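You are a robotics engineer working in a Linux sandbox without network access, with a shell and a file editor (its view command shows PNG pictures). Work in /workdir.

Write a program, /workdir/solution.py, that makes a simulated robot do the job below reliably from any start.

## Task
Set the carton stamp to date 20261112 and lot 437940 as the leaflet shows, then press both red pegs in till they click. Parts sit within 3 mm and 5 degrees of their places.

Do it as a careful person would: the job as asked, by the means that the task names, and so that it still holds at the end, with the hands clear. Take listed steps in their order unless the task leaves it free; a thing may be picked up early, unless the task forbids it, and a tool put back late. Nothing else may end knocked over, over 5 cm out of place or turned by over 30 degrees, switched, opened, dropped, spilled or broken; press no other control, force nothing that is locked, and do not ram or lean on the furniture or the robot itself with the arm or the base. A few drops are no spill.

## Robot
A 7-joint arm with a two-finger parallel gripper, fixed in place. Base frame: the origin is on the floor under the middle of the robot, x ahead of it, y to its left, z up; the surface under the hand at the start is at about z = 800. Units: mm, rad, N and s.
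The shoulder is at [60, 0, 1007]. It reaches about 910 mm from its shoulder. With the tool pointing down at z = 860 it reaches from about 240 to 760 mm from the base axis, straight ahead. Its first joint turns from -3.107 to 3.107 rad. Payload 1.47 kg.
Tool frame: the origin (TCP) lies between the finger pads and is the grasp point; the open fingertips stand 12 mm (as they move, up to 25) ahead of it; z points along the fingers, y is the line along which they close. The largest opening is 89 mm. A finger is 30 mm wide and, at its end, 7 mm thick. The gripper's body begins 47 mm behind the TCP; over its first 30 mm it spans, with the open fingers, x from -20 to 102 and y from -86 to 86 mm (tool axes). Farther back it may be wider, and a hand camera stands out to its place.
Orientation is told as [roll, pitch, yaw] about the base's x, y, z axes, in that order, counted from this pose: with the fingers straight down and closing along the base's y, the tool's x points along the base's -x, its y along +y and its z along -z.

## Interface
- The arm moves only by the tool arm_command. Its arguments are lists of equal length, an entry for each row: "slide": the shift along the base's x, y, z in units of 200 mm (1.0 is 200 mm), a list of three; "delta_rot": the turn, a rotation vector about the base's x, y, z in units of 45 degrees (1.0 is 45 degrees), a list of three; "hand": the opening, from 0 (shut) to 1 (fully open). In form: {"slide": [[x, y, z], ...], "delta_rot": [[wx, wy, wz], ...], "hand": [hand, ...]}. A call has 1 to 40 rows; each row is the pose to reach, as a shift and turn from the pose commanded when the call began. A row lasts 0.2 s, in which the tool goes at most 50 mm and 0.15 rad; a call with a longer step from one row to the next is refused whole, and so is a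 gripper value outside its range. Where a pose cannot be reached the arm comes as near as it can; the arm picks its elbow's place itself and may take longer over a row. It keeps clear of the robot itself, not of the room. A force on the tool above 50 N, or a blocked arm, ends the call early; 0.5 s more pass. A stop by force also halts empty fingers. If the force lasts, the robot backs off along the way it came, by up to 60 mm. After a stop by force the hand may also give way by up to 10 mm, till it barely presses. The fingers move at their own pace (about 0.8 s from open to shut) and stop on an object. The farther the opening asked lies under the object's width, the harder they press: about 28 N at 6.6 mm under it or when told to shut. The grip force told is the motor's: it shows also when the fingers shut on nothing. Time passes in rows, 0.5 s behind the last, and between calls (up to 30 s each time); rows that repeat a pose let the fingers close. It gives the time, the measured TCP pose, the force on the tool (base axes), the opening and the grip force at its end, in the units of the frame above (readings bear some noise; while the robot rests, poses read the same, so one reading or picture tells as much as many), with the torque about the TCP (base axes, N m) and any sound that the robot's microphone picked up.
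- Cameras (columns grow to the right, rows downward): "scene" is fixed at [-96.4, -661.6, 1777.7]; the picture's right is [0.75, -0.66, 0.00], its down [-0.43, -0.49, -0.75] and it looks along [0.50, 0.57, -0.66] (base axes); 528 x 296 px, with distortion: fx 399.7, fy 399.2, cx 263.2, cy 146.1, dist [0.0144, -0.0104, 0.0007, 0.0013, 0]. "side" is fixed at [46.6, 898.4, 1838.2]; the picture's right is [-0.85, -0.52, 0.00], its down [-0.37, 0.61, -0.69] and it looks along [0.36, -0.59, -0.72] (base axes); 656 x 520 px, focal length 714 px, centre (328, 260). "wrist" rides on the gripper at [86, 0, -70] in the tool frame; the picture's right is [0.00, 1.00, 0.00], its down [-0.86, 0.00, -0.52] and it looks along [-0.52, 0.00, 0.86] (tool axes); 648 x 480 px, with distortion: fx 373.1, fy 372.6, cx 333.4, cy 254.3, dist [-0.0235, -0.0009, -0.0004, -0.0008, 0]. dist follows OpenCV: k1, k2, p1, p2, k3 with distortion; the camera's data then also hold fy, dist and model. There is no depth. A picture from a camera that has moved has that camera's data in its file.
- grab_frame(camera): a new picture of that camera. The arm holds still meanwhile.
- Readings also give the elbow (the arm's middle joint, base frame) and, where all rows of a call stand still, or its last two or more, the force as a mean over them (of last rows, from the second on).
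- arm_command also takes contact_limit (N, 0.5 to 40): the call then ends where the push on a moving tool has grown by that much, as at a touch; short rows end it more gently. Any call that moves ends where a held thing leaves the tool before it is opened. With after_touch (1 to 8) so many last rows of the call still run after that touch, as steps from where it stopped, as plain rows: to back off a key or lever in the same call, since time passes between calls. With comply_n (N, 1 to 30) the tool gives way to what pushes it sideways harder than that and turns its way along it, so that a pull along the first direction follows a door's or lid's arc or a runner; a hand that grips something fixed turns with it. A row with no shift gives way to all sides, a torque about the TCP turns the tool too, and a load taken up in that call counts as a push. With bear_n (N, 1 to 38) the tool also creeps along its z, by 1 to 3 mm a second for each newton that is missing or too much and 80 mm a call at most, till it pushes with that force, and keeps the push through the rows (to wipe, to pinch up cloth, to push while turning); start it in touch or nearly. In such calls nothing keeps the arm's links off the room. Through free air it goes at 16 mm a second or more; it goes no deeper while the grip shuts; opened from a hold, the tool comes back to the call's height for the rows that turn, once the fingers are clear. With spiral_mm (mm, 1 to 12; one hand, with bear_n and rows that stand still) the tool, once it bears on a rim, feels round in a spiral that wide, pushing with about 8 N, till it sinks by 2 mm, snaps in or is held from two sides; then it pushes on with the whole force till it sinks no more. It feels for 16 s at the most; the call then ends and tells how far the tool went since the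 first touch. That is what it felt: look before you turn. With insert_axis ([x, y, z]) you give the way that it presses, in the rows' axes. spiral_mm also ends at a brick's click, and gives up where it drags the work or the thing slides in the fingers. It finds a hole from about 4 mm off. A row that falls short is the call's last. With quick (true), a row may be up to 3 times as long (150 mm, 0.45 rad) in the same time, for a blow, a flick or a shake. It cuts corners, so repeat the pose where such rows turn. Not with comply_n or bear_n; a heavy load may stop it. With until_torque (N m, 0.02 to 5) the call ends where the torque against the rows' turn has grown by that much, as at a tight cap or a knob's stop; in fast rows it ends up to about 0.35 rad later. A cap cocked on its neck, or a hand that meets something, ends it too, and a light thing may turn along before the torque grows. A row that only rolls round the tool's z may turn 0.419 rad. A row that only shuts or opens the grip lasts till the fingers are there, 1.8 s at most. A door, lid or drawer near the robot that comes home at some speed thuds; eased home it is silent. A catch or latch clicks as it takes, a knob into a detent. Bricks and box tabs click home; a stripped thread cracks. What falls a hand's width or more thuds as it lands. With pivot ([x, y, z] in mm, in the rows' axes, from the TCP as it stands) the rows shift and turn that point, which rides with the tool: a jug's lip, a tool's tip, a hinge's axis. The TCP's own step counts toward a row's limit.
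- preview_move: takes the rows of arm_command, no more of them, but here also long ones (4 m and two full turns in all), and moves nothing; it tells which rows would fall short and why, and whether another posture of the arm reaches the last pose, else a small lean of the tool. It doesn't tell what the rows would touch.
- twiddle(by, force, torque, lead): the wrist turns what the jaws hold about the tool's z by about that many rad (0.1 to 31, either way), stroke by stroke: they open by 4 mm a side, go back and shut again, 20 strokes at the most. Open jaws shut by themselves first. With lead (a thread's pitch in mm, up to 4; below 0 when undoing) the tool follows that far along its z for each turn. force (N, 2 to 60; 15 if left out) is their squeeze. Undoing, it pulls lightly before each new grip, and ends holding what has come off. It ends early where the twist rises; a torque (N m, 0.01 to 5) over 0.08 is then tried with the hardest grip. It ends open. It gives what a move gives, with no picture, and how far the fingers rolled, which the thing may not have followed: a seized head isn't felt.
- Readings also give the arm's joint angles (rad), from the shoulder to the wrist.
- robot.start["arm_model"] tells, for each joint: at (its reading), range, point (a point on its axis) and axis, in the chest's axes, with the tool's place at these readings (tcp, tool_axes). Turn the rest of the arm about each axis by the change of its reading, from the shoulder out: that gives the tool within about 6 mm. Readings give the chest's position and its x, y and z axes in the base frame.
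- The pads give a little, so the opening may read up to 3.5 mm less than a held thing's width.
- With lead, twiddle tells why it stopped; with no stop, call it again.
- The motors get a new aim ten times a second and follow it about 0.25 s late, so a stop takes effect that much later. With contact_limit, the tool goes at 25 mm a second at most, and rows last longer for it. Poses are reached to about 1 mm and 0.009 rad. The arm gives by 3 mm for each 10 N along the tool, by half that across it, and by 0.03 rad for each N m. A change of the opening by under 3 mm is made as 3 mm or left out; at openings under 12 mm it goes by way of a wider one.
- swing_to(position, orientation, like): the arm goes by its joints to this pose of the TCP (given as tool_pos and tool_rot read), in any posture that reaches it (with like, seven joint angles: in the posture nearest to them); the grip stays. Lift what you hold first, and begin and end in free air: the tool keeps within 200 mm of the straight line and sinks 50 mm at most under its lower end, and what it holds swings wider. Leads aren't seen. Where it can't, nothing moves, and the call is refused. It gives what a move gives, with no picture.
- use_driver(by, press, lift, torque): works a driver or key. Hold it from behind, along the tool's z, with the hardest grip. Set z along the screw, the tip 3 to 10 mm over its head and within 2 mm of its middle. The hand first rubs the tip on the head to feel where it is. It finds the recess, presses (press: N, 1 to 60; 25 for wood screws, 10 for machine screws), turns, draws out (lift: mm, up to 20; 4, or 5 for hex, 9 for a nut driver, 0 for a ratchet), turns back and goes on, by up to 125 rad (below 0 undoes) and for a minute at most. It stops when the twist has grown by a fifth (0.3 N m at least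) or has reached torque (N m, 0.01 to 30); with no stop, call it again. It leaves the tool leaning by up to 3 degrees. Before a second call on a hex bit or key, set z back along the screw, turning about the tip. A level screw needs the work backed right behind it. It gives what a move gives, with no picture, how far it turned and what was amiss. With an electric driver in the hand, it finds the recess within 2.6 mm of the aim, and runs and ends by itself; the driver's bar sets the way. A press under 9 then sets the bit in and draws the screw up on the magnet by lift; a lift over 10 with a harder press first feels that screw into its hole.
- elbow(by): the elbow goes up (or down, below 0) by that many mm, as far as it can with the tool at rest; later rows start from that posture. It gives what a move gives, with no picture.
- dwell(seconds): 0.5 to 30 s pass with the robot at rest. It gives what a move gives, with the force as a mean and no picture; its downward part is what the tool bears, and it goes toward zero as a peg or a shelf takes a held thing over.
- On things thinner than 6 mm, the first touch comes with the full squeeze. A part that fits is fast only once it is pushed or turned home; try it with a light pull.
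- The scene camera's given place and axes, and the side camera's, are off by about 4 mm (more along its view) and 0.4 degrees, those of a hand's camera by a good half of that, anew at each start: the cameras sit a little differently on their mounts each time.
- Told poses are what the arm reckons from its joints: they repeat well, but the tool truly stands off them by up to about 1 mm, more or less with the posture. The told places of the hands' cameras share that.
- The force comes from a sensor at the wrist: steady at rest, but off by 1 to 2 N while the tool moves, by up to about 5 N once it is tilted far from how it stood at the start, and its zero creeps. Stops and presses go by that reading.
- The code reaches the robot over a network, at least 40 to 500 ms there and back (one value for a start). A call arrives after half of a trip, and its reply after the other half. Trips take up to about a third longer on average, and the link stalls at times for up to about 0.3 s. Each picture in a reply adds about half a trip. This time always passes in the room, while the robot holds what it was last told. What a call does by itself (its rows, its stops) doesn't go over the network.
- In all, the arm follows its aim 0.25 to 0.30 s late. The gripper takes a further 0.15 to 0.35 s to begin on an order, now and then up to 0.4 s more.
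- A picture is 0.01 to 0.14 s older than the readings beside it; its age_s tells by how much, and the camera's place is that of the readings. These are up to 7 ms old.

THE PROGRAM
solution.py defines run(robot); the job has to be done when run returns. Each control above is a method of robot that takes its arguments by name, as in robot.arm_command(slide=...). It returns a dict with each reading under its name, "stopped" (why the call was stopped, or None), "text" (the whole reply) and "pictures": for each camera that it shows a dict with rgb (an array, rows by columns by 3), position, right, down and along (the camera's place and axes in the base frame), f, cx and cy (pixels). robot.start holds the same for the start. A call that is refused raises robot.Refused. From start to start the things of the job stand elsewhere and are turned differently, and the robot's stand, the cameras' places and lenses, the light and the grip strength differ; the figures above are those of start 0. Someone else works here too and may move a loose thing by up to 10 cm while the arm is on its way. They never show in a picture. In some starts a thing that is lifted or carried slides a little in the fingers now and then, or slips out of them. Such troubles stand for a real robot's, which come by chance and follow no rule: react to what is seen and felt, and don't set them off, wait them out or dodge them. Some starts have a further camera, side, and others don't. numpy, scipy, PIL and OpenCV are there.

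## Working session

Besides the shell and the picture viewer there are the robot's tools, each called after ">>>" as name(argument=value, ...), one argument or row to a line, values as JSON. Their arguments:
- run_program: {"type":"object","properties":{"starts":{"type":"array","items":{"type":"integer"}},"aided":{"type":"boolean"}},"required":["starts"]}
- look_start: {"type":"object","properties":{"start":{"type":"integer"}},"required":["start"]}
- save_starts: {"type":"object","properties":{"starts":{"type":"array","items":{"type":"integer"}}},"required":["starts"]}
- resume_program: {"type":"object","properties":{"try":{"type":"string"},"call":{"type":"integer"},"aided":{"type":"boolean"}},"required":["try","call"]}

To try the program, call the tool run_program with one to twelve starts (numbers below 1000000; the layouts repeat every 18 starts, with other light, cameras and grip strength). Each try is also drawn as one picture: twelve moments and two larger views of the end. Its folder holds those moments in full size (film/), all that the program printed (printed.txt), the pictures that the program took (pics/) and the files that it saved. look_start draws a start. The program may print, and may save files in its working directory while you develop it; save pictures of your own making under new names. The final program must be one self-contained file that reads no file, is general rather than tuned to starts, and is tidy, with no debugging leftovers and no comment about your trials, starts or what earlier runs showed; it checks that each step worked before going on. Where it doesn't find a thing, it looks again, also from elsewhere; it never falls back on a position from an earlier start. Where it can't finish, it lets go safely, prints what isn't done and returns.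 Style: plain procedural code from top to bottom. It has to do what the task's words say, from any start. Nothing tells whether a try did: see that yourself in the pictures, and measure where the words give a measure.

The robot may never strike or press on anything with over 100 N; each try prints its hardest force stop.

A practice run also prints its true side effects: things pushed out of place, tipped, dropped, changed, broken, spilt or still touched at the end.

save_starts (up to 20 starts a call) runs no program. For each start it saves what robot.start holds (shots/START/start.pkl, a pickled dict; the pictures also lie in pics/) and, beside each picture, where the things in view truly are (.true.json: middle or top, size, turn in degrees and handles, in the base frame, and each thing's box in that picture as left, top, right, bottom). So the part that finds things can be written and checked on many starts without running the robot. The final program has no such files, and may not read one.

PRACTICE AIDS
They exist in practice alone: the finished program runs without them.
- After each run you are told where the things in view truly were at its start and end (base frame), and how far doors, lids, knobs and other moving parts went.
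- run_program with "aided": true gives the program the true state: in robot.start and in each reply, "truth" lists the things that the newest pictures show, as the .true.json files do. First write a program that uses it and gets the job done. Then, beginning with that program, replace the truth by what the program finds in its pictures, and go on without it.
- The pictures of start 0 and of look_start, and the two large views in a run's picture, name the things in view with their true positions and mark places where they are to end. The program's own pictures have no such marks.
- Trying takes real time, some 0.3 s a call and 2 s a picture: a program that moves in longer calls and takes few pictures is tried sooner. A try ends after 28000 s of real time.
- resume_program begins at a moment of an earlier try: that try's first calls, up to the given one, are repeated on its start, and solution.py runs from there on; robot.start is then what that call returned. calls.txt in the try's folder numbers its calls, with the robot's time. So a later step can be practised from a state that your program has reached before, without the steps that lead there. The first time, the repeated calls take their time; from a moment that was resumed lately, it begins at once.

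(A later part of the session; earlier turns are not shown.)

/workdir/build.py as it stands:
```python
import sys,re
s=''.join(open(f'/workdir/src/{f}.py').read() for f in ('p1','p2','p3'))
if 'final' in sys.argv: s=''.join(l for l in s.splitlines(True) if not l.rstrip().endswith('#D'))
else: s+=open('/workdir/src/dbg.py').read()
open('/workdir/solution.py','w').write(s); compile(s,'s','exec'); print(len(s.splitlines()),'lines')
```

```bash
cd /workdir && python3 build.py && wc -l solution.py src/p*.py src/dbg.py && cat src/p3.py
```

```text
1596 lines
  1596 solution.py
   681 src/p1.py
   324 src/p2.py
   558 src/p3.py
    33 src/dbg.py
  3192 total


# ---------------------------------------------------------------- looking round

def views_of(target, distance, count):
    return [look() for tool in viewpoints(target, distance, count) if travel(tool)]


def overview(bearing, offset):
    """Pictures of a sector of the table, taken from high up along a near and a far arc."""
    spin = np.pi / 2 * np.sign(world.reply['joint angles'][6] or 1)
    near = [(420 + offset, 0.12, turn) for turn in (-0.66, -0.22, 0.22, 0.66)]
    far = [(600 + offset, 0.3, turn) for turn in (0.76, 0.38, 0, -0.38, -0.76)]
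    views = []
    for reach, tilt, turn in near + far:
        eye = (pose(world.shoulder * (1, 1, 0), (0, 0, bearing + turn)) @ pose((reach, 0, TABLE + 370), (0, -tilt, 0))
               @ pose(turn=(0, 0, spin - np.pi / 2)) @ pose(turn=(np.pi, 0, 0)))
        tool = eye @ np.linalg.inv(world.mount)
        if inverse(tool)[1][0] and travel(tool):
            views.append(look())
    return views


def bearing_of(where):
    return np.arctan2(where[1, 3] - world.shoulder[1], where[0, 3] - world.shoulder[0])


def survey():
    """Finds the frame, the furniture and the parts, and learns how the wrist camera sits."""
    fixed = [make_view(picture) for name, picture in world.robot.start['pictures'].items() if name != 'wrist']
    guess = find_frame(fixed)
    set_opening(14)
    for bearing in ([bearing_of(guess)] if guess is not None else []) + [0.2, 1.2, -0.8]:
        views = overview(bearing, 0)
        found = find_frame(views)
        if found is not None:
            break
    else:
        raise Stuck('the stamp frame was not found')
    if abs(bearing_of(found) - bearing) > 0.25:
        views = overview(bearing_of(found), 0)
    world.frame = new_thing('frame', found)
    balance_colours(views)
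    refine(world.frame, views, (5, 5, 0, 0, 0, 0.03), (9, 7, 5, 4, 3, 2), calibrate=True)
    find_furniture(views)
    close = views_of(middle(world.frame), 235, 4)
    share = refine(world.frame, views + close, (3, 3, 0, 0, 0, 0.02), (7, 5, 4, 3, 2, 1.5), calibrate=True)
    log('frame', world.frame.pose[:2, 3].round(1), round(share, 2), world.camera_error[:3, 3].round(1), world.cream.round(2))  #D
    notice(views + close)
    feet = [middle(part) for part in world.parts if part.known] + list(place(world.frame.pose, corners(SHAPES['frame'][0])))
    world.worktop = cv2.convexHull(np.float32(feet)[:, :2].copy())
    log('parts', ' '.join(f"{p.digit or p.kind}{'' if p.sure else '?'}" for p in world.parts))  #D


def move_seated_parts():
    for part in world.parts:
        if part.pocket:
            part.pose = world.frame.pose @ part.seat


def track_frame(view, spread=(2, 2, 0, 0, 0, 0.02)):
    """Follows the frame in a view; False if it isn't where it was, True also if little of it shows."""
    before = world.frame.pose
    if len(find_edges(view, world.frame, 2)[0]) < 110:
        return True
    share = refine(world.frame, [view], spread, (8, 5, 3, 2, 1.5))
    world.frame_share = share  #D
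    if share < 0.42:
        log('frame lost', round(share, 2))  #D
        world.frame.pose = before
        return False
    move_seated_parts()
    return True


def find_frame_again():
    for attempt in range(3):
        views = overview(bearing_of(world.frame.pose), 0) if attempt else views_of(middle(world.frame), 330, 3)
        found = find_frame(views)
        if found is not None:
            world.frame.pose = found
            move_seated_parts()
            if refine(world.frame, views, (5, 5, 0, 0, 0, 0.03), (9, 7, 5, 4, 3, 2, 1.5)) > 0.42:
                move_seated_parts()
                notice(views)
                return
    raise Stuck('the stamp frame was not found again')


def observe(views):
    """Takes in new views; False if the frame had to be looked for, which moves the arm."""
    if all([track_frame(view) for view in views]):
        notice(views)
        return True
    find_frame_again()
    return False


def examine(part):
    """Looks at a part from several sides to learn how it lies; drops it from the list if it is none."""
    point = middle(part)
    log('examine', part.kind, part.digit, point.round())  #D
    part.sure = part.examined = False
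    views = views_of(point, 200, 4)
    observe(views)
    for other in sorted(loose_parts(), key=lambda other: length(middle(other) - point)):
        spot = middle(other)
        if not other.sure and length(spot - point) < 35 and not identify(other, views):
            log('not identified', other.kind, spot.round())  #D
            forget(other)
            world.bare.append(spot)


def look_around(point):
    """Looks for a part that has left its place."""
    world.bare = []
    set_opening(14)
    observe(views_of(point * (1, 1, 0) + (0, 0, TABLE + 15), 310, 3))


def find_part(kind, digit):
    """A loose part that is, or may turn out to be, the one wanted; looks for it where none is known."""
    def distance(part):
        return length(middle(part) - middle(world.frame))

    searches = [(0, 0), (0.2, -40), (-0.2, 30), (1.0, 0), (-1.0, 0)]
    for _ in range(40):
        loose = sorted([part for part in loose_parts() if part.kind == kind],
                       key=lambda part: (part.failures, not part.sure, lean(part.pose) > 0.5, distance(part)))
        wanted = [part for part in loose if part.known and part.digit == digit]
        unread = [part for part in loose if part.known and part.digit is None]
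        vague = [part for part in loose if not part.known]
        part = (wanted or unread or vague or [None])[0]
        if part and part.sure:
            return part
        if part:
            examine(part)
        elif searches:
            log('SEARCH', kind, digit)  #D
            turn, offset = searches.pop(0)
            world.bare = []
            set_opening(14)
            observe(overview(bearing_of(world.frame.pose) + turn, offset))
        else:
            break
    raise Stuck(f'no {kind} {digit or ""} was found')


# ---------------------------------------------------------------- handling parts

def still_holding():
    """Whether the part is in the fingers; if it has fallen, looks where it went."""
    if world.reply['grip_width'] > 14:
        return True
    log('LOST', world.held.digit, world.tool[:3, 3].round(), world.reply['stopped'])  #D
    point = middle(world.held)
    forget(world.held)
    world.held = None
    follow([withdrawn(world.tool, max(world.tool[2, 3] + 20, TABLE + 120))])
    look_around(point)
    return False


def take(thing, grasp):
    """Checks a thing from above, goes down round it and grips it; False if that didn't work."""
    if not travel(raised(thing.pose @ grasp.pose, HOVER)):
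        return False
    view, point = look(), middle(thing)
    if not observe([view]):
        return False
    if all(thing is not other for other in things()):
        log('changed')  #D
        look_around(point)
        return False
    if thing is not world.frame:
        before = thing.pose  #D
        share = refine(thing, [view], (2, 2, 0, 0, 0, 0.08), (6, 4, 3, 2, 1.5))
        log('take', thing.digit or thing.kind, round(share, 2), thing.sure, (thing.pose[:3, 3] - before[:3, 3]).round(1), middle(thing).round(), 'lean', round(np.degrees(lean(thing.pose @ grasp.pose @ DOWN))), 'open', round(grasp.opening))  #D
        if share < 0.4 or not thing.sure:
            examine(thing)
            return False
    tool = thing.pose @ grasp.pose
    if clearance(tool, hand_points(grasp.width, grasp.opening - grasp.width), height_map(thing, -1.5)) < -1:
        log('no room')  #D
        return False
    world.opening = grasp.opening
    above = raised(tool, 30)
    follow([raised(tool, world.tool[2, 3] - tool[2, 3]), above], 20)
    settle(above)
    if follow([tool], 5, contact_limit=7):
        set_opening(0)
        if abs(world.reply['grip_width'] - grasp.width) < 2:
            return True
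        log('bad width', world.reply['grip_width'])  #D
        set_opening(grasp.opening)
    follow([withdrawn(world.tool, world.tool[2, 3] + HOVER)], 15)
    if thing is not world.frame:
        doubt(thing, point)
    look_around(point)
    return False


def pick_up(part, grasp):
    if not take(part, grasp):
        return False
    view = look()
    planned = part.pose @ grasp.pose
    off = np.linalg.inv(world.tool) @ planned
    world.grip = pose(off[:3, 3] * (1, 0, 1), turn_between(np.eye(4), off) * (0, 1, 0)) @ np.linalg.inv(grasp.pose)
    part.pose, part.sightings = world.tool @ world.grip, []
    before = part.pose  #D
    share = refine(part, [view], (1, 1, 0, 0, 0, 0), (5, 3, 2, 1.5))
    log('gripped', round(share, 2), (np.linalg.inv(world.tool) @ part.pose - np.linalg.inv(world.tool) @ before)[:3, 3].round(1), off[:3, 3].round(1), np.degrees(turn_between(np.eye(4), off)).round(1), world.reply['grip_width'])  #D
    keep('A', part=part.pose, nominal=before, kind=part.kind, digit=part.digit, tool=world.tool)  #D
    world.held, world.grip, world.grip_share = part, np.linalg.inv(world.tool) @ part.pose, share
    follow([raised(world.tool, 12), raised(world.tool, HOVER)], 15)
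    return still_holding()


def measure_grip(view):
    """Fits how the part sits in the fingers where it has slid or turned; False if no fit is good."""
    part, fits = world.held, []
    before = part.pose
    keep('B', part=part.pose, kind=part.kind, digit=part.digit, tool=world.tool)  #D
    share = refine(part, [view], (1, 0.5, 0, 0, 0, 0), (5, 3, 2, 1.5), world.tool)
    moved = length(part.pose[:3, 3] - before[:3, 3])
    log('grip', round(share, 2), round(world.grip_share, 2), round(moved, 1))  #D
    if moved < 0.9 and share > 0.7 * world.grip_share:
        world.grip = np.linalg.inv(world.tool) @ part.pose
        return True
    part.pose = before
    pivot = pose(middle(part)) @ pose(-world.tool[:3, 3]) @ world.tool
    relative = np.linalg.inv(pivot) @ part.pose
    for across, along, angle in product((0, -4, 4), (0, 4, -4), (0, -0.2, 0.2, -0.45, 0.45)):
        part.pose = pivot @ pose((across, 0, along), (0, angle, 0)) @ relative
        fits.append((refine(part, [view], (1.5, 0.7, 1, 0.015, 0.06, 0.015), (8, 5, 3, 2, 1.5), world.tool), part.pose))
    best, part.pose = max(fits, key=lambda fit: fit[0])
    change = np.linalg.inv(pivot) @ part.pose @ np.linalg.inv(relative)  #D
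    log('SLID', round(best, 2), change[:3, 3].round(1), np.degrees(turn_between(np.eye(4), change)).round(1))  #D
    if best > 0.4 and (moved > 0.9 or best > share + 0.25):
        world.grip, world.grip_share = np.linalg.inv(world.tool) @ part.pose, best
    part.pose = world.tool @ world.grip
    return best > 0.4


def let_go():
    world.held = None
    set_opening(world.reply['grip_width'] + RELEASE)
    follow([raised(world.tool, 15), withdrawn(world.tool, world.tool[2, 3] + HOVER)], 15)


def present_grasp():
    return [Record(pose=np.linalg.inv(world.grip), width=world.reply['grip_width'], cost=0)]


def set_down(part, target=None):
    """Puts the held part on the bare table, upright if it can."""
    for attempt in range(4):
        if target is None:
            plan = choose(part, present_grasp(), *resting_places(part), grow=-1.5)
            if not plan:
                break
            target = plan.target
        arrived = travel(raised(target @ np.linalg.inv(world.grip), HOVER))
        if not still_holding():
            return
        view = look()
        measured = measure_grip(view)
        notice([view])
        tool = target @ np.linalg.inv(world.grip)
        heights = height_map(part, -1.5)
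        free = clearance(target, surface_points(part.boxes[1], 5), heights) > -4
        if arrived and free and clearance(tool, hand_points(world.reply['grip_width'], RELEASE), heights) > -1.5:
            follow([raised(tool, HOVER - 5), raised(tool, 25)], 15)
            follow([raised(tool, -2 if measured else -12)], 4, contact_limit=4)
            log('down', (world.tool[:3, 3] - tool[:3, 3]).round(1), world.reply['force'], 'lean', round(np.degrees(lean(tool @ DOWN))), round(np.degrees(lean(target))))  #D
            if not still_holding():
                return
            let_go()
            part.pose = raised(part.pose, target[2, 3] - part.pose[2, 3])
            part.sure = part.examined = measured and (part.kind == 'peg' or bool(part.digit) or lean(target) > 0.5)
            return
        target = None
    raise Stuck('no free place was found to put a part down')


def sits_in(part, pocket, views, proud=0.0):
    """Whether the views show the part in its pocket, square and no higher than it may stand."""
    expected = part.pose
    share = refine(part, views, (1, 1, 1.5, 0.03, 0.03, 0.05), (6, 4, 3, 2, 1.5))
    offset = place(np.linalg.inv(pocket_pose(pocket)), [middle(part)])[0] - (0, 0, 15)
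    turned = length(turn_between(expected, part.pose))
    log('sits', round(share, 2), offset.round(1), round(np.degrees(turned), 1))  #D
    return share > 0.4 and length(offset[:2]) < 2.2 and -2.5 < offset[2] < 2.5 + proud and turned < 0.08


def insert(part, pocket):
    """Sets the held part into its pocket; where that fails, it is put on the table."""
    proud = PEG_TRAVEL * (part.kind == 'peg')
    for attempt in range(5):
        targets = pocket_targets(part, pocket)
        plan = choose(part, present_grasp(), raised(targets, 3), [0] * len(targets), grow=-1.5)
        if not plan:
            log('no insertion')  #D
            break
        seat = np.linalg.inv(world.frame.pose) @ raised(plan.target, -3)
        arrived = travel(raised(world.frame.pose @ seat @ np.linalg.inv(world.grip), HOVER - SEAT))
        if not still_holding():
            return False
        view = look()
        if not measure_grip(view):
            break
        before = world.frame.pose
        if not track_frame(view, (2, 2, 1, 0.003, 0.003, 0.02)):
            find_frame_again()
            if not world.held or not still_holding():
                return False
            continue
        log('frame', round(world.frame_share, 2), (world.frame.pose[:3, 3] - before[:3, 3]).round(1))  #D
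        tool = world.frame.pose @ seat @ np.linalg.inv(world.grip)
        world.frame.pose = levelled(world.frame.pose)
        if not arrived or clearance(raised(tool, 3), hand_points(28, RELEASE), height_map(part, -1.5)) < -1.5:
            log('no room in')  #D
            continue
        above = raised(tool, RIM - SEAT + 5)
        follow([raised(tool, world.tool[2, 3] - tool[2, 3]), above], 15)
        settle(above)
        rest = world.reply['force'][2]
        local = lambda: (world.frame.pose[:3, :3].T @ (world.tool[:3, 3] - tool[:3, 3])).round(1)  #D
        at = local()  #D
        for limit in (6, 8):
            if world.tool[2, 3] - tool[2, 3] > 2.5 + proud:
                follow([raised(world.tool, tool[2, 3] - 1.5 - world.tool[2, 3])], 2.5, contact_limit=limit)
                log('in', pocket, at, local(), world.reply['force'], 'lean', round(np.degrees(lean(tool @ DOWN))), extra_text())  #D
        if world.tool[2, 3] - tool[2, 3] > 2.5 + proud:
            note(world.robot.arm_command(slide=[[0, 0, 0]] * 2, delta_rot=[[0, 0, 0]] * 2, hand=[0, 0],
                                         bear_n=8, spiral_mm=2 + attempt, insert_axis=[0, 0, -1]))
            log('spiral', local(), world.reply['force'], extra_text())  #D
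        gap = world.tool[2, 3] - tool[2, 3]
        ease_off(rest)
        if not still_holding():
            return False
        if gap < 3 + proud:
            let_go()
            part.pocket, part.seat = pocket, raised(seat, max(0, gap) * (proud > 0))
            view = look()
            found = observe([view])
            move_seated_parts()
            if not found or sits_in(part, pocket, [view], proud) or check_again(part, pocket, proud):
                move_seated_parts()
                return True
            doubt(part, middle(part))
            return False
        follow([raised(world.tool, 15), raised(tool, HOVER - SEAT)], 10)
    if still_holding():
        set_down(part)
    return False


def check_again(part, pocket, proud):
    views = views_of(middle(part), 210, 3)
    observe(views)
    move_seated_parts()
    return sits_in(part, pocket, views, proud)


def levelled(where):
    return pose(where[:3, 3] * (1, 1, 0) + (0, 0, TABLE), (0, 0, np.arctan2(where[1, 0], where[0, 0])))


def pockets_in_reach(shift, pockets):
    grasps = pose((0, 0, 22), [(0, angle, 0) for angle in np.radians(np.arange(-30, 31, 10))]) @ DOWN @ pose((0, 0, -25))
    grasps = np.vstack([grasps, pose(turn=(0, 0, np.pi)) @ grasps])
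    tools = pose(shift) @ np.array([pocket_pose(pocket) for pocket in pockets])[:, None] @ grasps
    return within_reach(tools, HOVER)[1].reshape(len(pockets), -1).any(1).all()


def draw_frame_near(pockets):
    """Where some pockets are out of reach, slides the frame closer by its LOT block, as little as will do."""
    for attempt in range(4):
        if pockets_in_reach((0, 0, 0), pockets):
            return
        inward = pose(turn=(0, 0, bearing_of(world.frame.pose)))
        shifts = [(inward @ pose(turn=(0, 0, angle)))[:3, 0] * -far for far in range(10, 130, 5) for angle in (0, 0.5, -0.5)]
        shifts = [shift * (1 + 8 / length(shift)) for shift in shifts if pockets_in_reach(shift, pockets)][:9]
        rim = np.array(along_rectangle(-126, 126, -63, 63, 3, 4))[:, :3]
        heights = height_map(world.frame)
        heights[heights == heights[tuple(to_cells(middle(world.frame))[::-1])]] = TABLE
        free = [shift for shift in shifts if clearance(pose(shift) @ world.frame.pose, rim, heights) > 0]
        grasps = usable_grasps(world.frame)
        if not shifts or not grasps:
            break
        shift = (free or shifts)[0]
        log('DRAG', shift.round(), len(free))  #D
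        if take(world.frame, min(grasps, key=lambda grasp: grasp.cost)):
            start = world.tool
            follow([pose(shift) @ start], 3, contact_limit=30)
            log('dragged', (world.tool[:3, 3] - start[:3, 3]).round(1), world.reply['force'])  #D
            world.frame.pose = levelled(pose(world.tool[:3, 3] - start[:3, 3]) @ world.frame.pose)
            move_seated_parts()
            let_go()
            observe(views_of(middle(world.frame), 260, 2))
    raise Stuck('the frame is out of reach')


def over_frame(part, margin):
    return (abs(place(np.linalg.inv(world.frame.pose), [middle(part)])[0, :2]) < (122 + margin, 59 + margin)).all()


def clear_away(part):
    """Moves a part to a free place and rights it as far as one grasp can; False if it can't be taken."""
    plan = choose(part, usable_grasps(part), *resting_places(part))
    if plan and pick_up(part, plan.grasp):
        set_down(part, plan.target)
    return bool(plan)


def fill(pocket, kind, digit, open_pockets):
    """Gets the right part into one pocket, by way of the table where it lies badly."""
    for attempt in range(18):
        draw_frame_near(open_pockets)
        unclear = [part for part in loose_parts() if over_frame(part, 15) and not part.sure]
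        if unclear:
            examine(unclear[0])
            continue
        fallen = [part for part in loose_parts() if over_frame(part, 0)]
        part = fallen[0] if fallen else find_part(kind, digit)
        part.failures += 0.1
        plan = None
        if (part.kind, part.digit) == (kind, digit) and lean(part.pose) < 0.7:
            targets = pocket_targets(part, pocket)
            grasps = [grasp for grasp in usable_grasps(part) if grasp.lengthwise]
            plan = choose(part, grasps, targets, [0] * len(targets), 0.15)
        if plan:
            if pick_up(part, plan.grasp) and insert(part, pocket):
                return part
        elif not clear_away(part):
            log('BLOCKED', part.digit, middle(part).round())  #D
            part.failures += 1
            near = sorted([other for other in loose_parts() if other is not part and (other.digit or '?') not in SPARES
                           and length(middle(other) - middle(part)) < 120],
                          key=lambda other: length(middle(other) - middle(part)))
            if not near or not near[0].sure:
                examine((near or [part])[0])
            elif not any(clear_away(other) for other in near if other.sure):
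                examine(part)
    raise Stuck(f'the {kind} {digit or ""} could not be set in')


def press_home(peg):
    """Pushes on the peg's knob with the shut fingers till it clicks."""
    leans = np.radians([0, -10, 10, -20, 20, -30, 30])
    pushes = [Record(pose=pose((0, 0, 40 + 6 * abs(np.sin(angle))), (0, 0, yaw)) @ pose(turn=(0, angle, 0)) @ DOWN
                     @ pose((0, 0, -fingertip(0))), width=0, cost=0) for yaw in np.arange(0, 6.2, np.pi / 2)
              for angle in leans]
    for attempt in range(3):
        for push in pushes:
            push.cost = 0.1 * length(turn_between(world.tool, peg.pose @ push.pose))
        plan = choose(peg, pushes, peg.pose[None], [0])
        if not plan:
            break
        set_opening(0)
        if not travel(raised(plan.target @ plan.grasp.pose, 30)):
            continue
        if not observe([look()]):
            continue
        tool = peg.pose @ plan.grasp.pose
        follow([raised(tool, 30), raised(tool, 6)], 12)
        rest = world.reply['force'][2]
        clicked = False
        for _ in range(22):
            note(world.robot.arm_command(slide=[[0, 0, -0.75 / 200], [0, 0, -1.5 / 200]], delta_rot=[[0, 0, 0]] * 2, hand=[0, 0]))
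            clicked = 'click' in world.reply['text'].lower()
            log('press', (world.tool[:3, 3] - tool[:3, 3]).round(1), world.reply['force'], extra_text())  #D
            if clicked or world.reply['stopped'] or abs(world.reply['force'][2] - rest) > 42:
                break
        ease_off(rest)
        follow([raised(world.tool, 15), withdrawn(world.tool, world.tool[2, 3] + HOVER)], 15)
        if clicked:
            peg.seat = pose((peg.seat[0, 3], peg.seat[1, 3], SEAT)) @ pose(-peg.seat[:3, 3]) @ peg.seat
            move_seated_parts()
            return
    raise Stuck('a peg did not click')


def unseated(parts):
    """Those of the parts that fresh pictures of the frame don't show in their pockets."""
    views = views_of(middle(world.frame), 250, 3)
    if not observe(views):
        views = views_of(middle(world.frame), 250, 3)
    wrong = []
    for part in parts:
        digit, turned, _ = face_reading(part, views) if part.digit else (None, False, 0)
        if turned or digit not in (None, part.digit) or not sits_in(part, part.pocket, views):
            wrong.append(part)
        move_seated_parts()
    return wrong


def retire():
    """Leaves nothing in the fingers and takes the hand up and away from the work."""
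    if world.held:
        part = world.held
        try:
            set_down(part)
        except Stuck:
            follow([raised(world.tool, TABLE - middle(part)[2])], 3, contact_limit=4)
            let_go()
    follow([withdrawn(world.tool, TABLE + 200)])


def begin(robot):
    vars(world).update(robot=robot, frame=None, leaflet=None, furniture=[], parts=[], bare=[], held=None, opening=89,
                       edges={}, hands={}, grasps={}, camera_error=np.eye(4), cream=np.array([0, 0.07]),
                       templates=digit_templates(), random=np.random.default_rng(0))
    world.looks = 0  #D
    note(robot.start)
    read_arm_model(robot.start)
    world.mount = np.linalg.inv(world.tool) @ make_view(robot.start['pictures']['wrist']).pose


def run(robot):
    robot = recorded(robot)  #D
    begin(robot)
    digits = {(DATE_ROW, index): digit for index, digit in enumerate(DATE)}
    digits.update({(LOT_ROW, index + 2): digit for index, digit in enumerate(LOT)})
    locks = [(DATE_ROW, 8), (LOT_ROW, 8)]
    done = {}
    try:
        survey()
        for check in range(3):
            for pocket, digit in digits.items():
                if pocket not in done:
                    done[pocket] = fill(pocket, 'block', digit, [key for key in [*digits, *locks] if key not in done])
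            wrong = unseated(list(done.values()))
            if not wrong:
                break
            for part in wrong:
                log('UNSEATED', part.pocket)  #D
                del done[part.pocket]
                doubt(part, middle(part))
        else:
            raise Stuck('some blocks do not stay in their pockets')
        for pocket in locks:
            peg = fill(pocket, 'peg', None, [key for key in locks if key not in done])
            press_home(peg)
            done[pocket] = peg
        for part in unseated(list(done.values())):
            del done[part.pocket]
    except (Stuck, robot.Refused) as problem:
        print('Stopped:', problem)
    retire()
    missing = [f"{'date' if row == DATE_ROW else 'lot'} {index + 1}" for row, index in [*digits, *locks]
               if (row, index) not in done]
    if missing:
        print('Not done, by row and pocket:', ', '.join(missing))
    else:
        print(f'The stamp is set to date {DATE} and lot {LOT}, and both pegs have clicked.')
```

```bash
cd /workdir && cat src/p2.py
```

```text
# ---------------------------------------------------------------- the arm

def read_arm_model(start):
    model, chest = start['arm_model'], np.array(start['chest position'])
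    axes = np.array(model['axis'])
    world.arm = Record(at=np.array(model['at']), axes=axes / length(axes)[:, None], points=model['point'] + chest,
                       tool=pose(model['tcp'] + chest, Rotation.from_matrix(np.transpose(model['tool_axes'])).as_rotvec()))
    world.shoulder = world.arm.points[0]


def forward(joints):
    """Tool poses for rows of joint angles, with the joints' axes and points."""
    arm, moved = world.arm, np.tile(np.eye(4), (len(joints), 1, 1))
    axes, points = [], []
    for angles, at, axis, point in zip(joints.T, arm.at, arm.axes, arm.points):
        axes.append(moved[:, :3, :3] @ axis)
        points.append(place(moved, [point])[:, 0])
        moved = moved @ pose(point, np.outer(angles - at, axis)) @ pose(-point)
    return moved @ arm.tool, np.stack(axes, 1), np.stack(points, 1)


def inverse(tools):
    """Joint angles with the elbow up for tool poses, and which poses are within easy reach."""
    tools = np.reshape(tools, (-1, 4, 4))
    wrist = tools[:, :3, 3] - 200 * tools[:, :3, 2] - world.shoulder
    joints = np.tile([0, 0.4, 0, 1.5, 0, 1.1, 0], (len(tools), 1))
    joints[:, 0] = np.arctan2(wrist[:, 1], wrist[:, 0])
    joints[:, 6] = joints[:, 0] - np.arctan2(tools[:, 1, 1], tools[:, 0, 1]) - np.pi / 2
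    free = [0, 1, 3, 4, 5, 6]
    for _ in range(14):
        reached, axes, points = forward(joints)
        miss = np.c_[tools[:, :3, 3] - reached[:, :3, 3], 200 * turn_between(reached, tools)]
        slopes = np.concatenate([np.cross(axes, reached[:, None, :3, 3] - points), 200 * axes], 2)[:, free]
        step = np.linalg.solve(slopes @ slopes.transpose(0, 2, 1) + 40 * np.eye(6), slopes @ miss[..., None])[..., 0]
        joints[:, free] += step / np.maximum(1, abs(step).max(1, keepdims=True) / 0.6)
        joints[:, :6] = np.clip(joints[:, :6], [-2.5, -1, 0, 0.3, -2.2, 0.1], [2.5, 1.9, 0, 2.7, 2.2, 2.6])
    joints[:, 6] = (joints[:, 6] + np.pi) % (2 * np.pi) - np.pi
    stretch = length(points[:, 5] - points[:, 0])
    return joints, (length(miss) < 1) & (stretch < 641) & (joints[:, 5] > 0.3) & (abs(joints[:, 6]) < 2.7)


def within_reach(tools, hover):
    """Like inverse, but the poses also have to be reached from straight above."""
    tools = np.reshape(tools, (-1, 4, 4))
    joints, easy = inverse(np.vstack([tools, raised(tools, hover)]))
    return joints[:len(tools)], easy[:len(tools)] & easy[len(tools):]


def note(reply):
    world.reply = reply
    world.tool = pose(reply['tool_pos'], Rotation.from_euler('xyz', reply['tool_rot']).as_rotvec()) @ DOWN
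    if world.held:
        world.held.pose = world.tool @ world.grip


def look():
    view = make_view(world.robot.grab_frame(camera='wrist')['pictures']['wrist'])
    world.tool = view.pose @ np.linalg.inv(world.mount)
    view.fingers = finger_shape(world.tool, world.reply['grip_width'])
    if world.held:
        world.held.pose = world.tool @ world.grip
    world.looks += 1  #D
    return view


def between(start, end, step):
    """Poses from after start to end, at most step mm and 0.14 rad apart."""
    shift, turn = end[:3, 3] - start[:3, 3], turn_between(start, end)
    count = int(max(length(shift) / step, length(turn) / 0.14)) + 1
    shares = np.arange(1, count + 1)[:, None] / count
    return list(pose(start[:3, 3] + shares * shift, shares * turn) @ pose(-start[:3, 3]) @ start)


def follow(way, step=40, **options):
    """Moves along straight lines through the poses; False if the tool was stopped or fell short."""
    base = world.tool
    rows = [row for start, end in zip([base] + list(way), way) for row in between(start, end, step)]
    rows = np.array(rows + rows[-1:] * (step > 15))
    for first in range(0, len(rows), 40):
        part = rows[first:first + 40]
        note(world.robot.arm_command(slide=((part[:, :3, 3] - base[:3, 3]) / 200).tolist(),
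                                     delta_rot=(turn_between(base, part) / (np.pi / 4)).tolist(),
                                     hand=[world.opening / 89] * len(part), **options))
        base = part[-1]
        if world.reply['stopped'] or length(world.tool[:3, 3] - base[:3, 3]) > 5:
            log('SHORT', world.reply['stopped'], (world.tool[:3, 3] - base[:3, 3]).round(1), world.reply['force'], world.reply['joint angles'])  #D
            return False
    return True


def settle(goal):
    """Takes out what the tool still stands off a pose."""
    for _ in range(2):
        if length(world.tool[:2, 3] - goal[:2, 3]) > 0.4 or length(turn_between(world.tool, goal)) > 0.012:
            follow([goal])


def ease_off(rest):
    """Lifts the aim till the tool barely presses; the arm is springy, so the tool itself stays."""
    for _ in range(4):
        push = world.reply['force'][2] - rest
        if push > 2.5:
            follow([raised(world.tool, 0.4 * push)], 5)


def set_opening(opening):
    world.opening = opening
    note(world.robot.arm_command(slide=[[0, 0, 0]], delta_rot=[[0, 0, 0]], hand=[opening / 89]))


# ---------------------------------------------------------------- keeping clear

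def to_cells(points):
    return np.round((points[..., :2] - MAP_CORNER) / MAP_CELL).astype(np.int32)


def height_map(without=None, grow=0):
    """The top of everything on the table but one thing, grown or shrunk sideways.

    Of the frame, only the LOT block can be left out.
    """
    heights = np.full(MAP_SIZE[::-1], TABLE + 2, np.float32)
    solids = [place(thing.pose, corners(box + [[-0.8], [0.8]])) for thing in world.furniture + things()
              for box in (thing.boxes if thing is not without else thing.boxes[:thing.kind == 'frame'])]
    for points in sorted(solids, key=lambda points: points[:, 2].max()):
        cv2.fillConvexPoly(heights, cv2.convexHull(to_cells(points)), float(points[:, 2].max()))
    return (cv2.dilate if grow > 0 else cv2.erode)(heights, disc(abs(grow) / MAP_CELL))


def surface_points(box, spacing):
    grid = np.array(list(product(*[np.linspace(low, high, int((high - low) / spacing) + 2) for low, high in zip(*box)])))
    return grid[((grid == box[0]) | (grid == box[1])).any(1)]


def hand_points(opening, gap=0):
    """Points on the gripper, its camera and the wrist, in the tool's frame, as the fingers open by a gap."""
    key = round(opening), round(gap)
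    if key not in world.hands:
        spread = 52 + (opening + gap) / 2
        body = np.array([[(-25, -spread, -80), (25, spread, -45)], [(-25, -54, -150), (40, 54, -45)],
                         [(-60, -20, -121), (-25, 20, -78)], [(40, -19, -101), (111, 19, -63)],
                         [(-42, -42, -190), (42, 42, -150)], [(-62, -62, -310), (62, 62, -190)]], float)
        fingers = np.vstack([finger_shape(None, width).boxes for width in (opening - 3, opening + gap)])
        world.hands[key] = np.vstack([surface_points(box, 5) for box in fingers]
                                     + [surface_points(box, 11) for box in body[:4]]
                                     + [surface_points(box, 22) for box in body[4:]])
    return world.hands[key]


def clearance(tools, points, heights):
    """The least height of the tool's points over what is under them."""
    points = place(tools, points)
    cells = to_cells(points).clip(0, np.array(MAP_SIZE) - 1)
    return (points[..., 2] - heights[cells[..., 1], cells[..., 0]]).min()


def withdrawn(tool, level):
    """The pose raised to a level, and drawn toward the robot as far as its reach asks."""
    if level <= tool[2, 3]:
        return tool
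    inward = (world.shoulder - tool[:3, 3]) * (1, 1, 0)
    options = pose(np.outer(np.arange(0, 200, 10), inward / length(inward))) @ raised(tool, level - tool[2, 3])
    return options[inverse(options)[1].argmax()]


def joint_way(start, end):
    return forward(np.linspace(start, end, int(abs(end - start).max() / 0.03) + 2))[0]


def travel(goal):
    """Goes to a pose in free air, as high over the table as the way needs; False if it isn't reached.

    The empty hand swings, which also sets the elbow right; a held part is carried low and slowly.
    """
    heights = height_map(world.held, 12)
    points = hand_points(max(world.opening, world.reply['grip_width']))
    if world.held:
        points = np.vstack([points] + [place(world.grip, surface_points(box, 8)) for box in world.held.boxes])
    lowest = min(world.tool[2, 3], goal[2, 3])
    for lift in (0, 15, 35, 60, 90, 130, 180, 240, 310):
        start, end = withdrawn(world.tool, lowest + lift), withdrawn(goal, lowest + lift)
        joints = inverse([start, end])[0]
        if world.held:
            way = joint_way(*joints)
            way[:, 2, 3] = np.linspace(start[2, 3], end[2, 3], len(way))
            if clearance(way, points, heights) > 6:
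                gaps = np.maximum(length(np.diff(way[:, :3, 3], axis=0)) / 28,
                                  length(turn_between(way[:-1], way[1:])) / 0.135).cumsum()
                marks = np.searchsorted(gaps, np.arange(0.8, gaps[-1], 0.8))
                return follow([start] * (start is not world.tool) + list(way[marks]) + [end, goal], 35)
        elif start is world.tool or clearance(joint_way(*joints), points, heights) > 8:
            if start is not world.tool:
                follow([start])
            if clearance(joint_way(np.array(world.reply['joint angles']), joints[1]), points, heights) > 8:
                turn = Rotation.from_matrix((end @ DOWN)[:3, :3]).as_euler('xyz')
                note(world.robot.swing_to(position=end[:3, 3].tolist(), orientation=turn.tolist(), like=joints[1].tolist()))
                if world.reply['stopped'] or length(world.tool[:3, 3] - end[:3, 3]) > 6:
                    log('SWING SHORT', world.reply['text'])  #D
                    return False
                return end is goal or follow([goal])
    log('NO WAY', world.tool[:3, 3].round(), goal[:3, 3].round())  #D
    return False


# ---------------------------------------------------------------- planning grasps

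def all_grasps(kind):
    """Ways to hold a thing by its head: the tool's pose in the thing's frame, the width, a cost."""
    if kind in world.grasps:
        return world.grasps[kind]
    head = SHAPES[kind][1]
    size = head[1] - head[0]
    filling = head[0] + size * list(product(np.arange(0.05, 1, 0.1), repeat=3))
    grasps = []
    for quarter, angle in product(range(4), np.radians(np.arange(-180, 180, 10))):
        aimed = pose(head.mean(0), (0, 0, quarter * np.pi / 2)) @ pose(turn=(0, angle, 0)) @ DOWN
        local = place(np.linalg.inv(aimed), filling)
        width, face = size[1 - quarter % 2], size[2] * size[quarter % 2]
        for side, depth in product((0, -4.5, 4.5, -9, 9), (-3.5, -1, 1.3, 3.5, 6, 9)):
            area = face * np.mean((abs(local[:, 0] - side) < 14) & (local[:, 2] < depth))
            if area > min(100, 0.55 * face):
                cost = 2 * max(0, 1 - area / min(face, 230)) + 0.015 * abs(side)
                grasps.append(Record(pose=aimed @ pose((side, 0, depth - fingertip(width))), width=width,
                                     lengthwise=quarter % 2 == 0, cost=cost))
    world.grasps[kind] = grasps
    return grasps


def usable_grasps(thing):
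    """The grasps that the hand can take a thing with where it is, each with its opening and cost."""
    grasps = all_grasps(thing.kind)
    tools = thing.pose @ np.array([grasp.pose for grasp in grasps])
    upper = np.nonzero((lean(tools @ DOWN) < 1.12) & (abs(tools[:, 2, 1]) < 0.7))[0]
    joints, easy = within_reach(tools[upper], HOVER)
    tight, roomy = height_map(thing), height_map(thing, 3)
    usable = []
    for index, angles in zip(upper[easy], joints[easy]):
        grasp, tool = grasps[index], tools[index]
        cost = grasp.cost + 1.5 * lean(tool @ DOWN) + 0.08 * abs(angles[6] - world.reply['joint angles'][6])
        cost += max(0, abs(angles[6]) - 2.3)
        for gap, heights, extra in ((13, roomy, 0), (9, roomy, 0.4), (7, tight, 1.2)):
            if clearance(tool, hand_points(grasp.width, gap), heights) > 0.5:
                usable.append(Record(**{**vars(grasp), 'cost': cost + extra}, opening=grasp.width + gap))
                break
    return usable


def choose(thing, grasps, targets, target_costs, seen_from=0, grow=0):
    """The cheapest pair of a grasp and a target pose where the hand can let go; None if there is none."""
    if not len(grasps) or not len(targets):
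        return None
    tools = targets[:, None] @ np.array([grasp.pose for grasp in grasps])
    leans = lean(tools @ DOWN)
    costs = np.array(target_costs)[:, None] + [grasp.cost for grasp in grasps] + 1.5 * leans
    costs += seen_from * (tools[..., :3, 0] @ world.frame.pose[:3, 0] < 0)
    rows, columns = np.nonzero((leans < 1.12) & (abs(tools[..., 2, 1]) < 0.3))
    order = np.argsort(costs[rows, columns])
    heights = height_map(thing, grow)
    for first in range(0, min(len(order), 20000), 250):
        chunk = order[first:first + 250]
        for index in chunk[within_reach(tools[rows[chunk], columns[chunk]], HOVER)[1]]:
            grasp, target = grasps[columns[index]], targets[rows[index]]
            if clearance(target @ grasp.pose, hand_points(grasp.width, RELEASE), heights) > 0.3:
                return Record(grasp=grasp, target=target)
    return None


def pocket_targets(part, pocket):
    """The poses in which a part may sit in a pocket: a peg fits either way round."""
    return pocket_pose(pocket) @ pose(turn=[(0, 0, 0), (0, 0, np.pi)][:1 + (part.kind == 'peg')])


def resting_places(part):
    """Poses on the bare table for a part, with costs: upright, else lying, else on its head as it is."""
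    bare = (height_map(part) < TABLE + 3).astype(np.uint8)
    room = cv2.distanceTransform(bare, cv2.DIST_L2, 5) * MAP_CELL
    spots = []
    for spot in np.array(list(product(np.arange(-100, 800, 30.0), np.arange(-700, 700, 30.0)))):
        reach, free = length(spot - world.shoulder[:2]), room[tuple(to_cells(spot)[::-1])]
        if 350 < reach < 670 and free > 40 and cv2.pointPolygonTest(world.worktop, spot.tolist(), False) > 0:
            way = length(spot - middle(part)[:2]) + length(spot - world.frame.pose[:2, 3])
            spots.append((way / 700 + abs(reach - 510) / 300 + max(0, 75 - free) / 35, *spot))
    targets, costs = [], []
    for cost, x, y in sorted(spots)[:16]:
        for yaw in np.arange(0, 6.2, np.pi / 6):
            targets.append(pose((x, y, TABLE), (0, 0, yaw)))
            costs.append(cost + 0.2 * length(turn_between(targets[-1], world.frame.pose)))
        if lean(part.pose) > 0.8:
            bearing = np.arctan2(y - world.shoulder[1], x - world.shoulder[0])
            for yaw, quarter in product((0, -0.6, 0.6), range(4)):
                height = part.boxes[1, 1, quarter % 2]
                targets.append(pose((x, y, TABLE + height), (0, 0, bearing + yaw)) @ pose(turn=(0, -np.pi / 2, 0))
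                               @ pose((0, 0, -15), (0, 0, quarter * np.pi / 2)))
                costs.append(cost + 10 + abs(yaw))
        if lean(part.pose) > 2.4:
            for yaw in np.arange(0, 6.2, np.pi / 4):
                targets.append(pose((x, y, TABLE + 30), (0, 0, yaw)) @ DOWN)
                costs.append(cost + 20)
    return np.array(targets), costs


def viewpoints(target, distance, count):
    """Tool poses whose camera sees a point past the fingers, from as many sides as can be reached."""
    options = [(heading, tilt, spin, far) for heading in np.arange(0, 6.2, np.pi / 6) for tilt in (0.2, 0.5, 0.8)
               for spin in (0, np.pi / 2, -np.pi / 2, np.pi) for far in (distance, distance * 1.35)]
    eyes = np.array([pose(target, (0, 0, heading)) @ pose(turn=(0, tilt, 0)) @ pose((0, 0, far), (0, 0, spin))
                     @ pose(turn=(np.pi - 0.15, 0, 0)) for heading, tilt, spin, far in options])
    tools = eyes @ np.linalg.inv(world.mount)
    joints, easy = inverse(tools)
    heights, points = height_map(world.held, 15), hand_points(45)
    easy &= lean(tools @ DOWN) < 0.9
    easy[easy] = [clearance(tool, points, heights) > 45 for tool in tools[easy]]
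    merit = np.array([-0.3 * (far > distance) + 0.1 * tilt for _, tilt, _, far in options])
    sights = (eyes[:, :3, 3] - target) / length(eyes[:, :3, 3] - target)[:, None]
    apart, last, chosen = -1.5 * np.arccos(sights[:, 2]), np.array(world.reply['joint angles']), []
    while easy.any() and len(chosen) < count:
        best = np.where(easy, apart + merit - 0.08 * abs(joints - last).max(1), -99).argmax()
        angles = length(sights - sights[best]) + 0.12 * length(turn_between(eyes[best], eyes))
        apart, last = np.minimum(apart, angles) if chosen else angles, joints[best]
        easy[best] = False
        chosen.append(tools[best])
    return chosen
```

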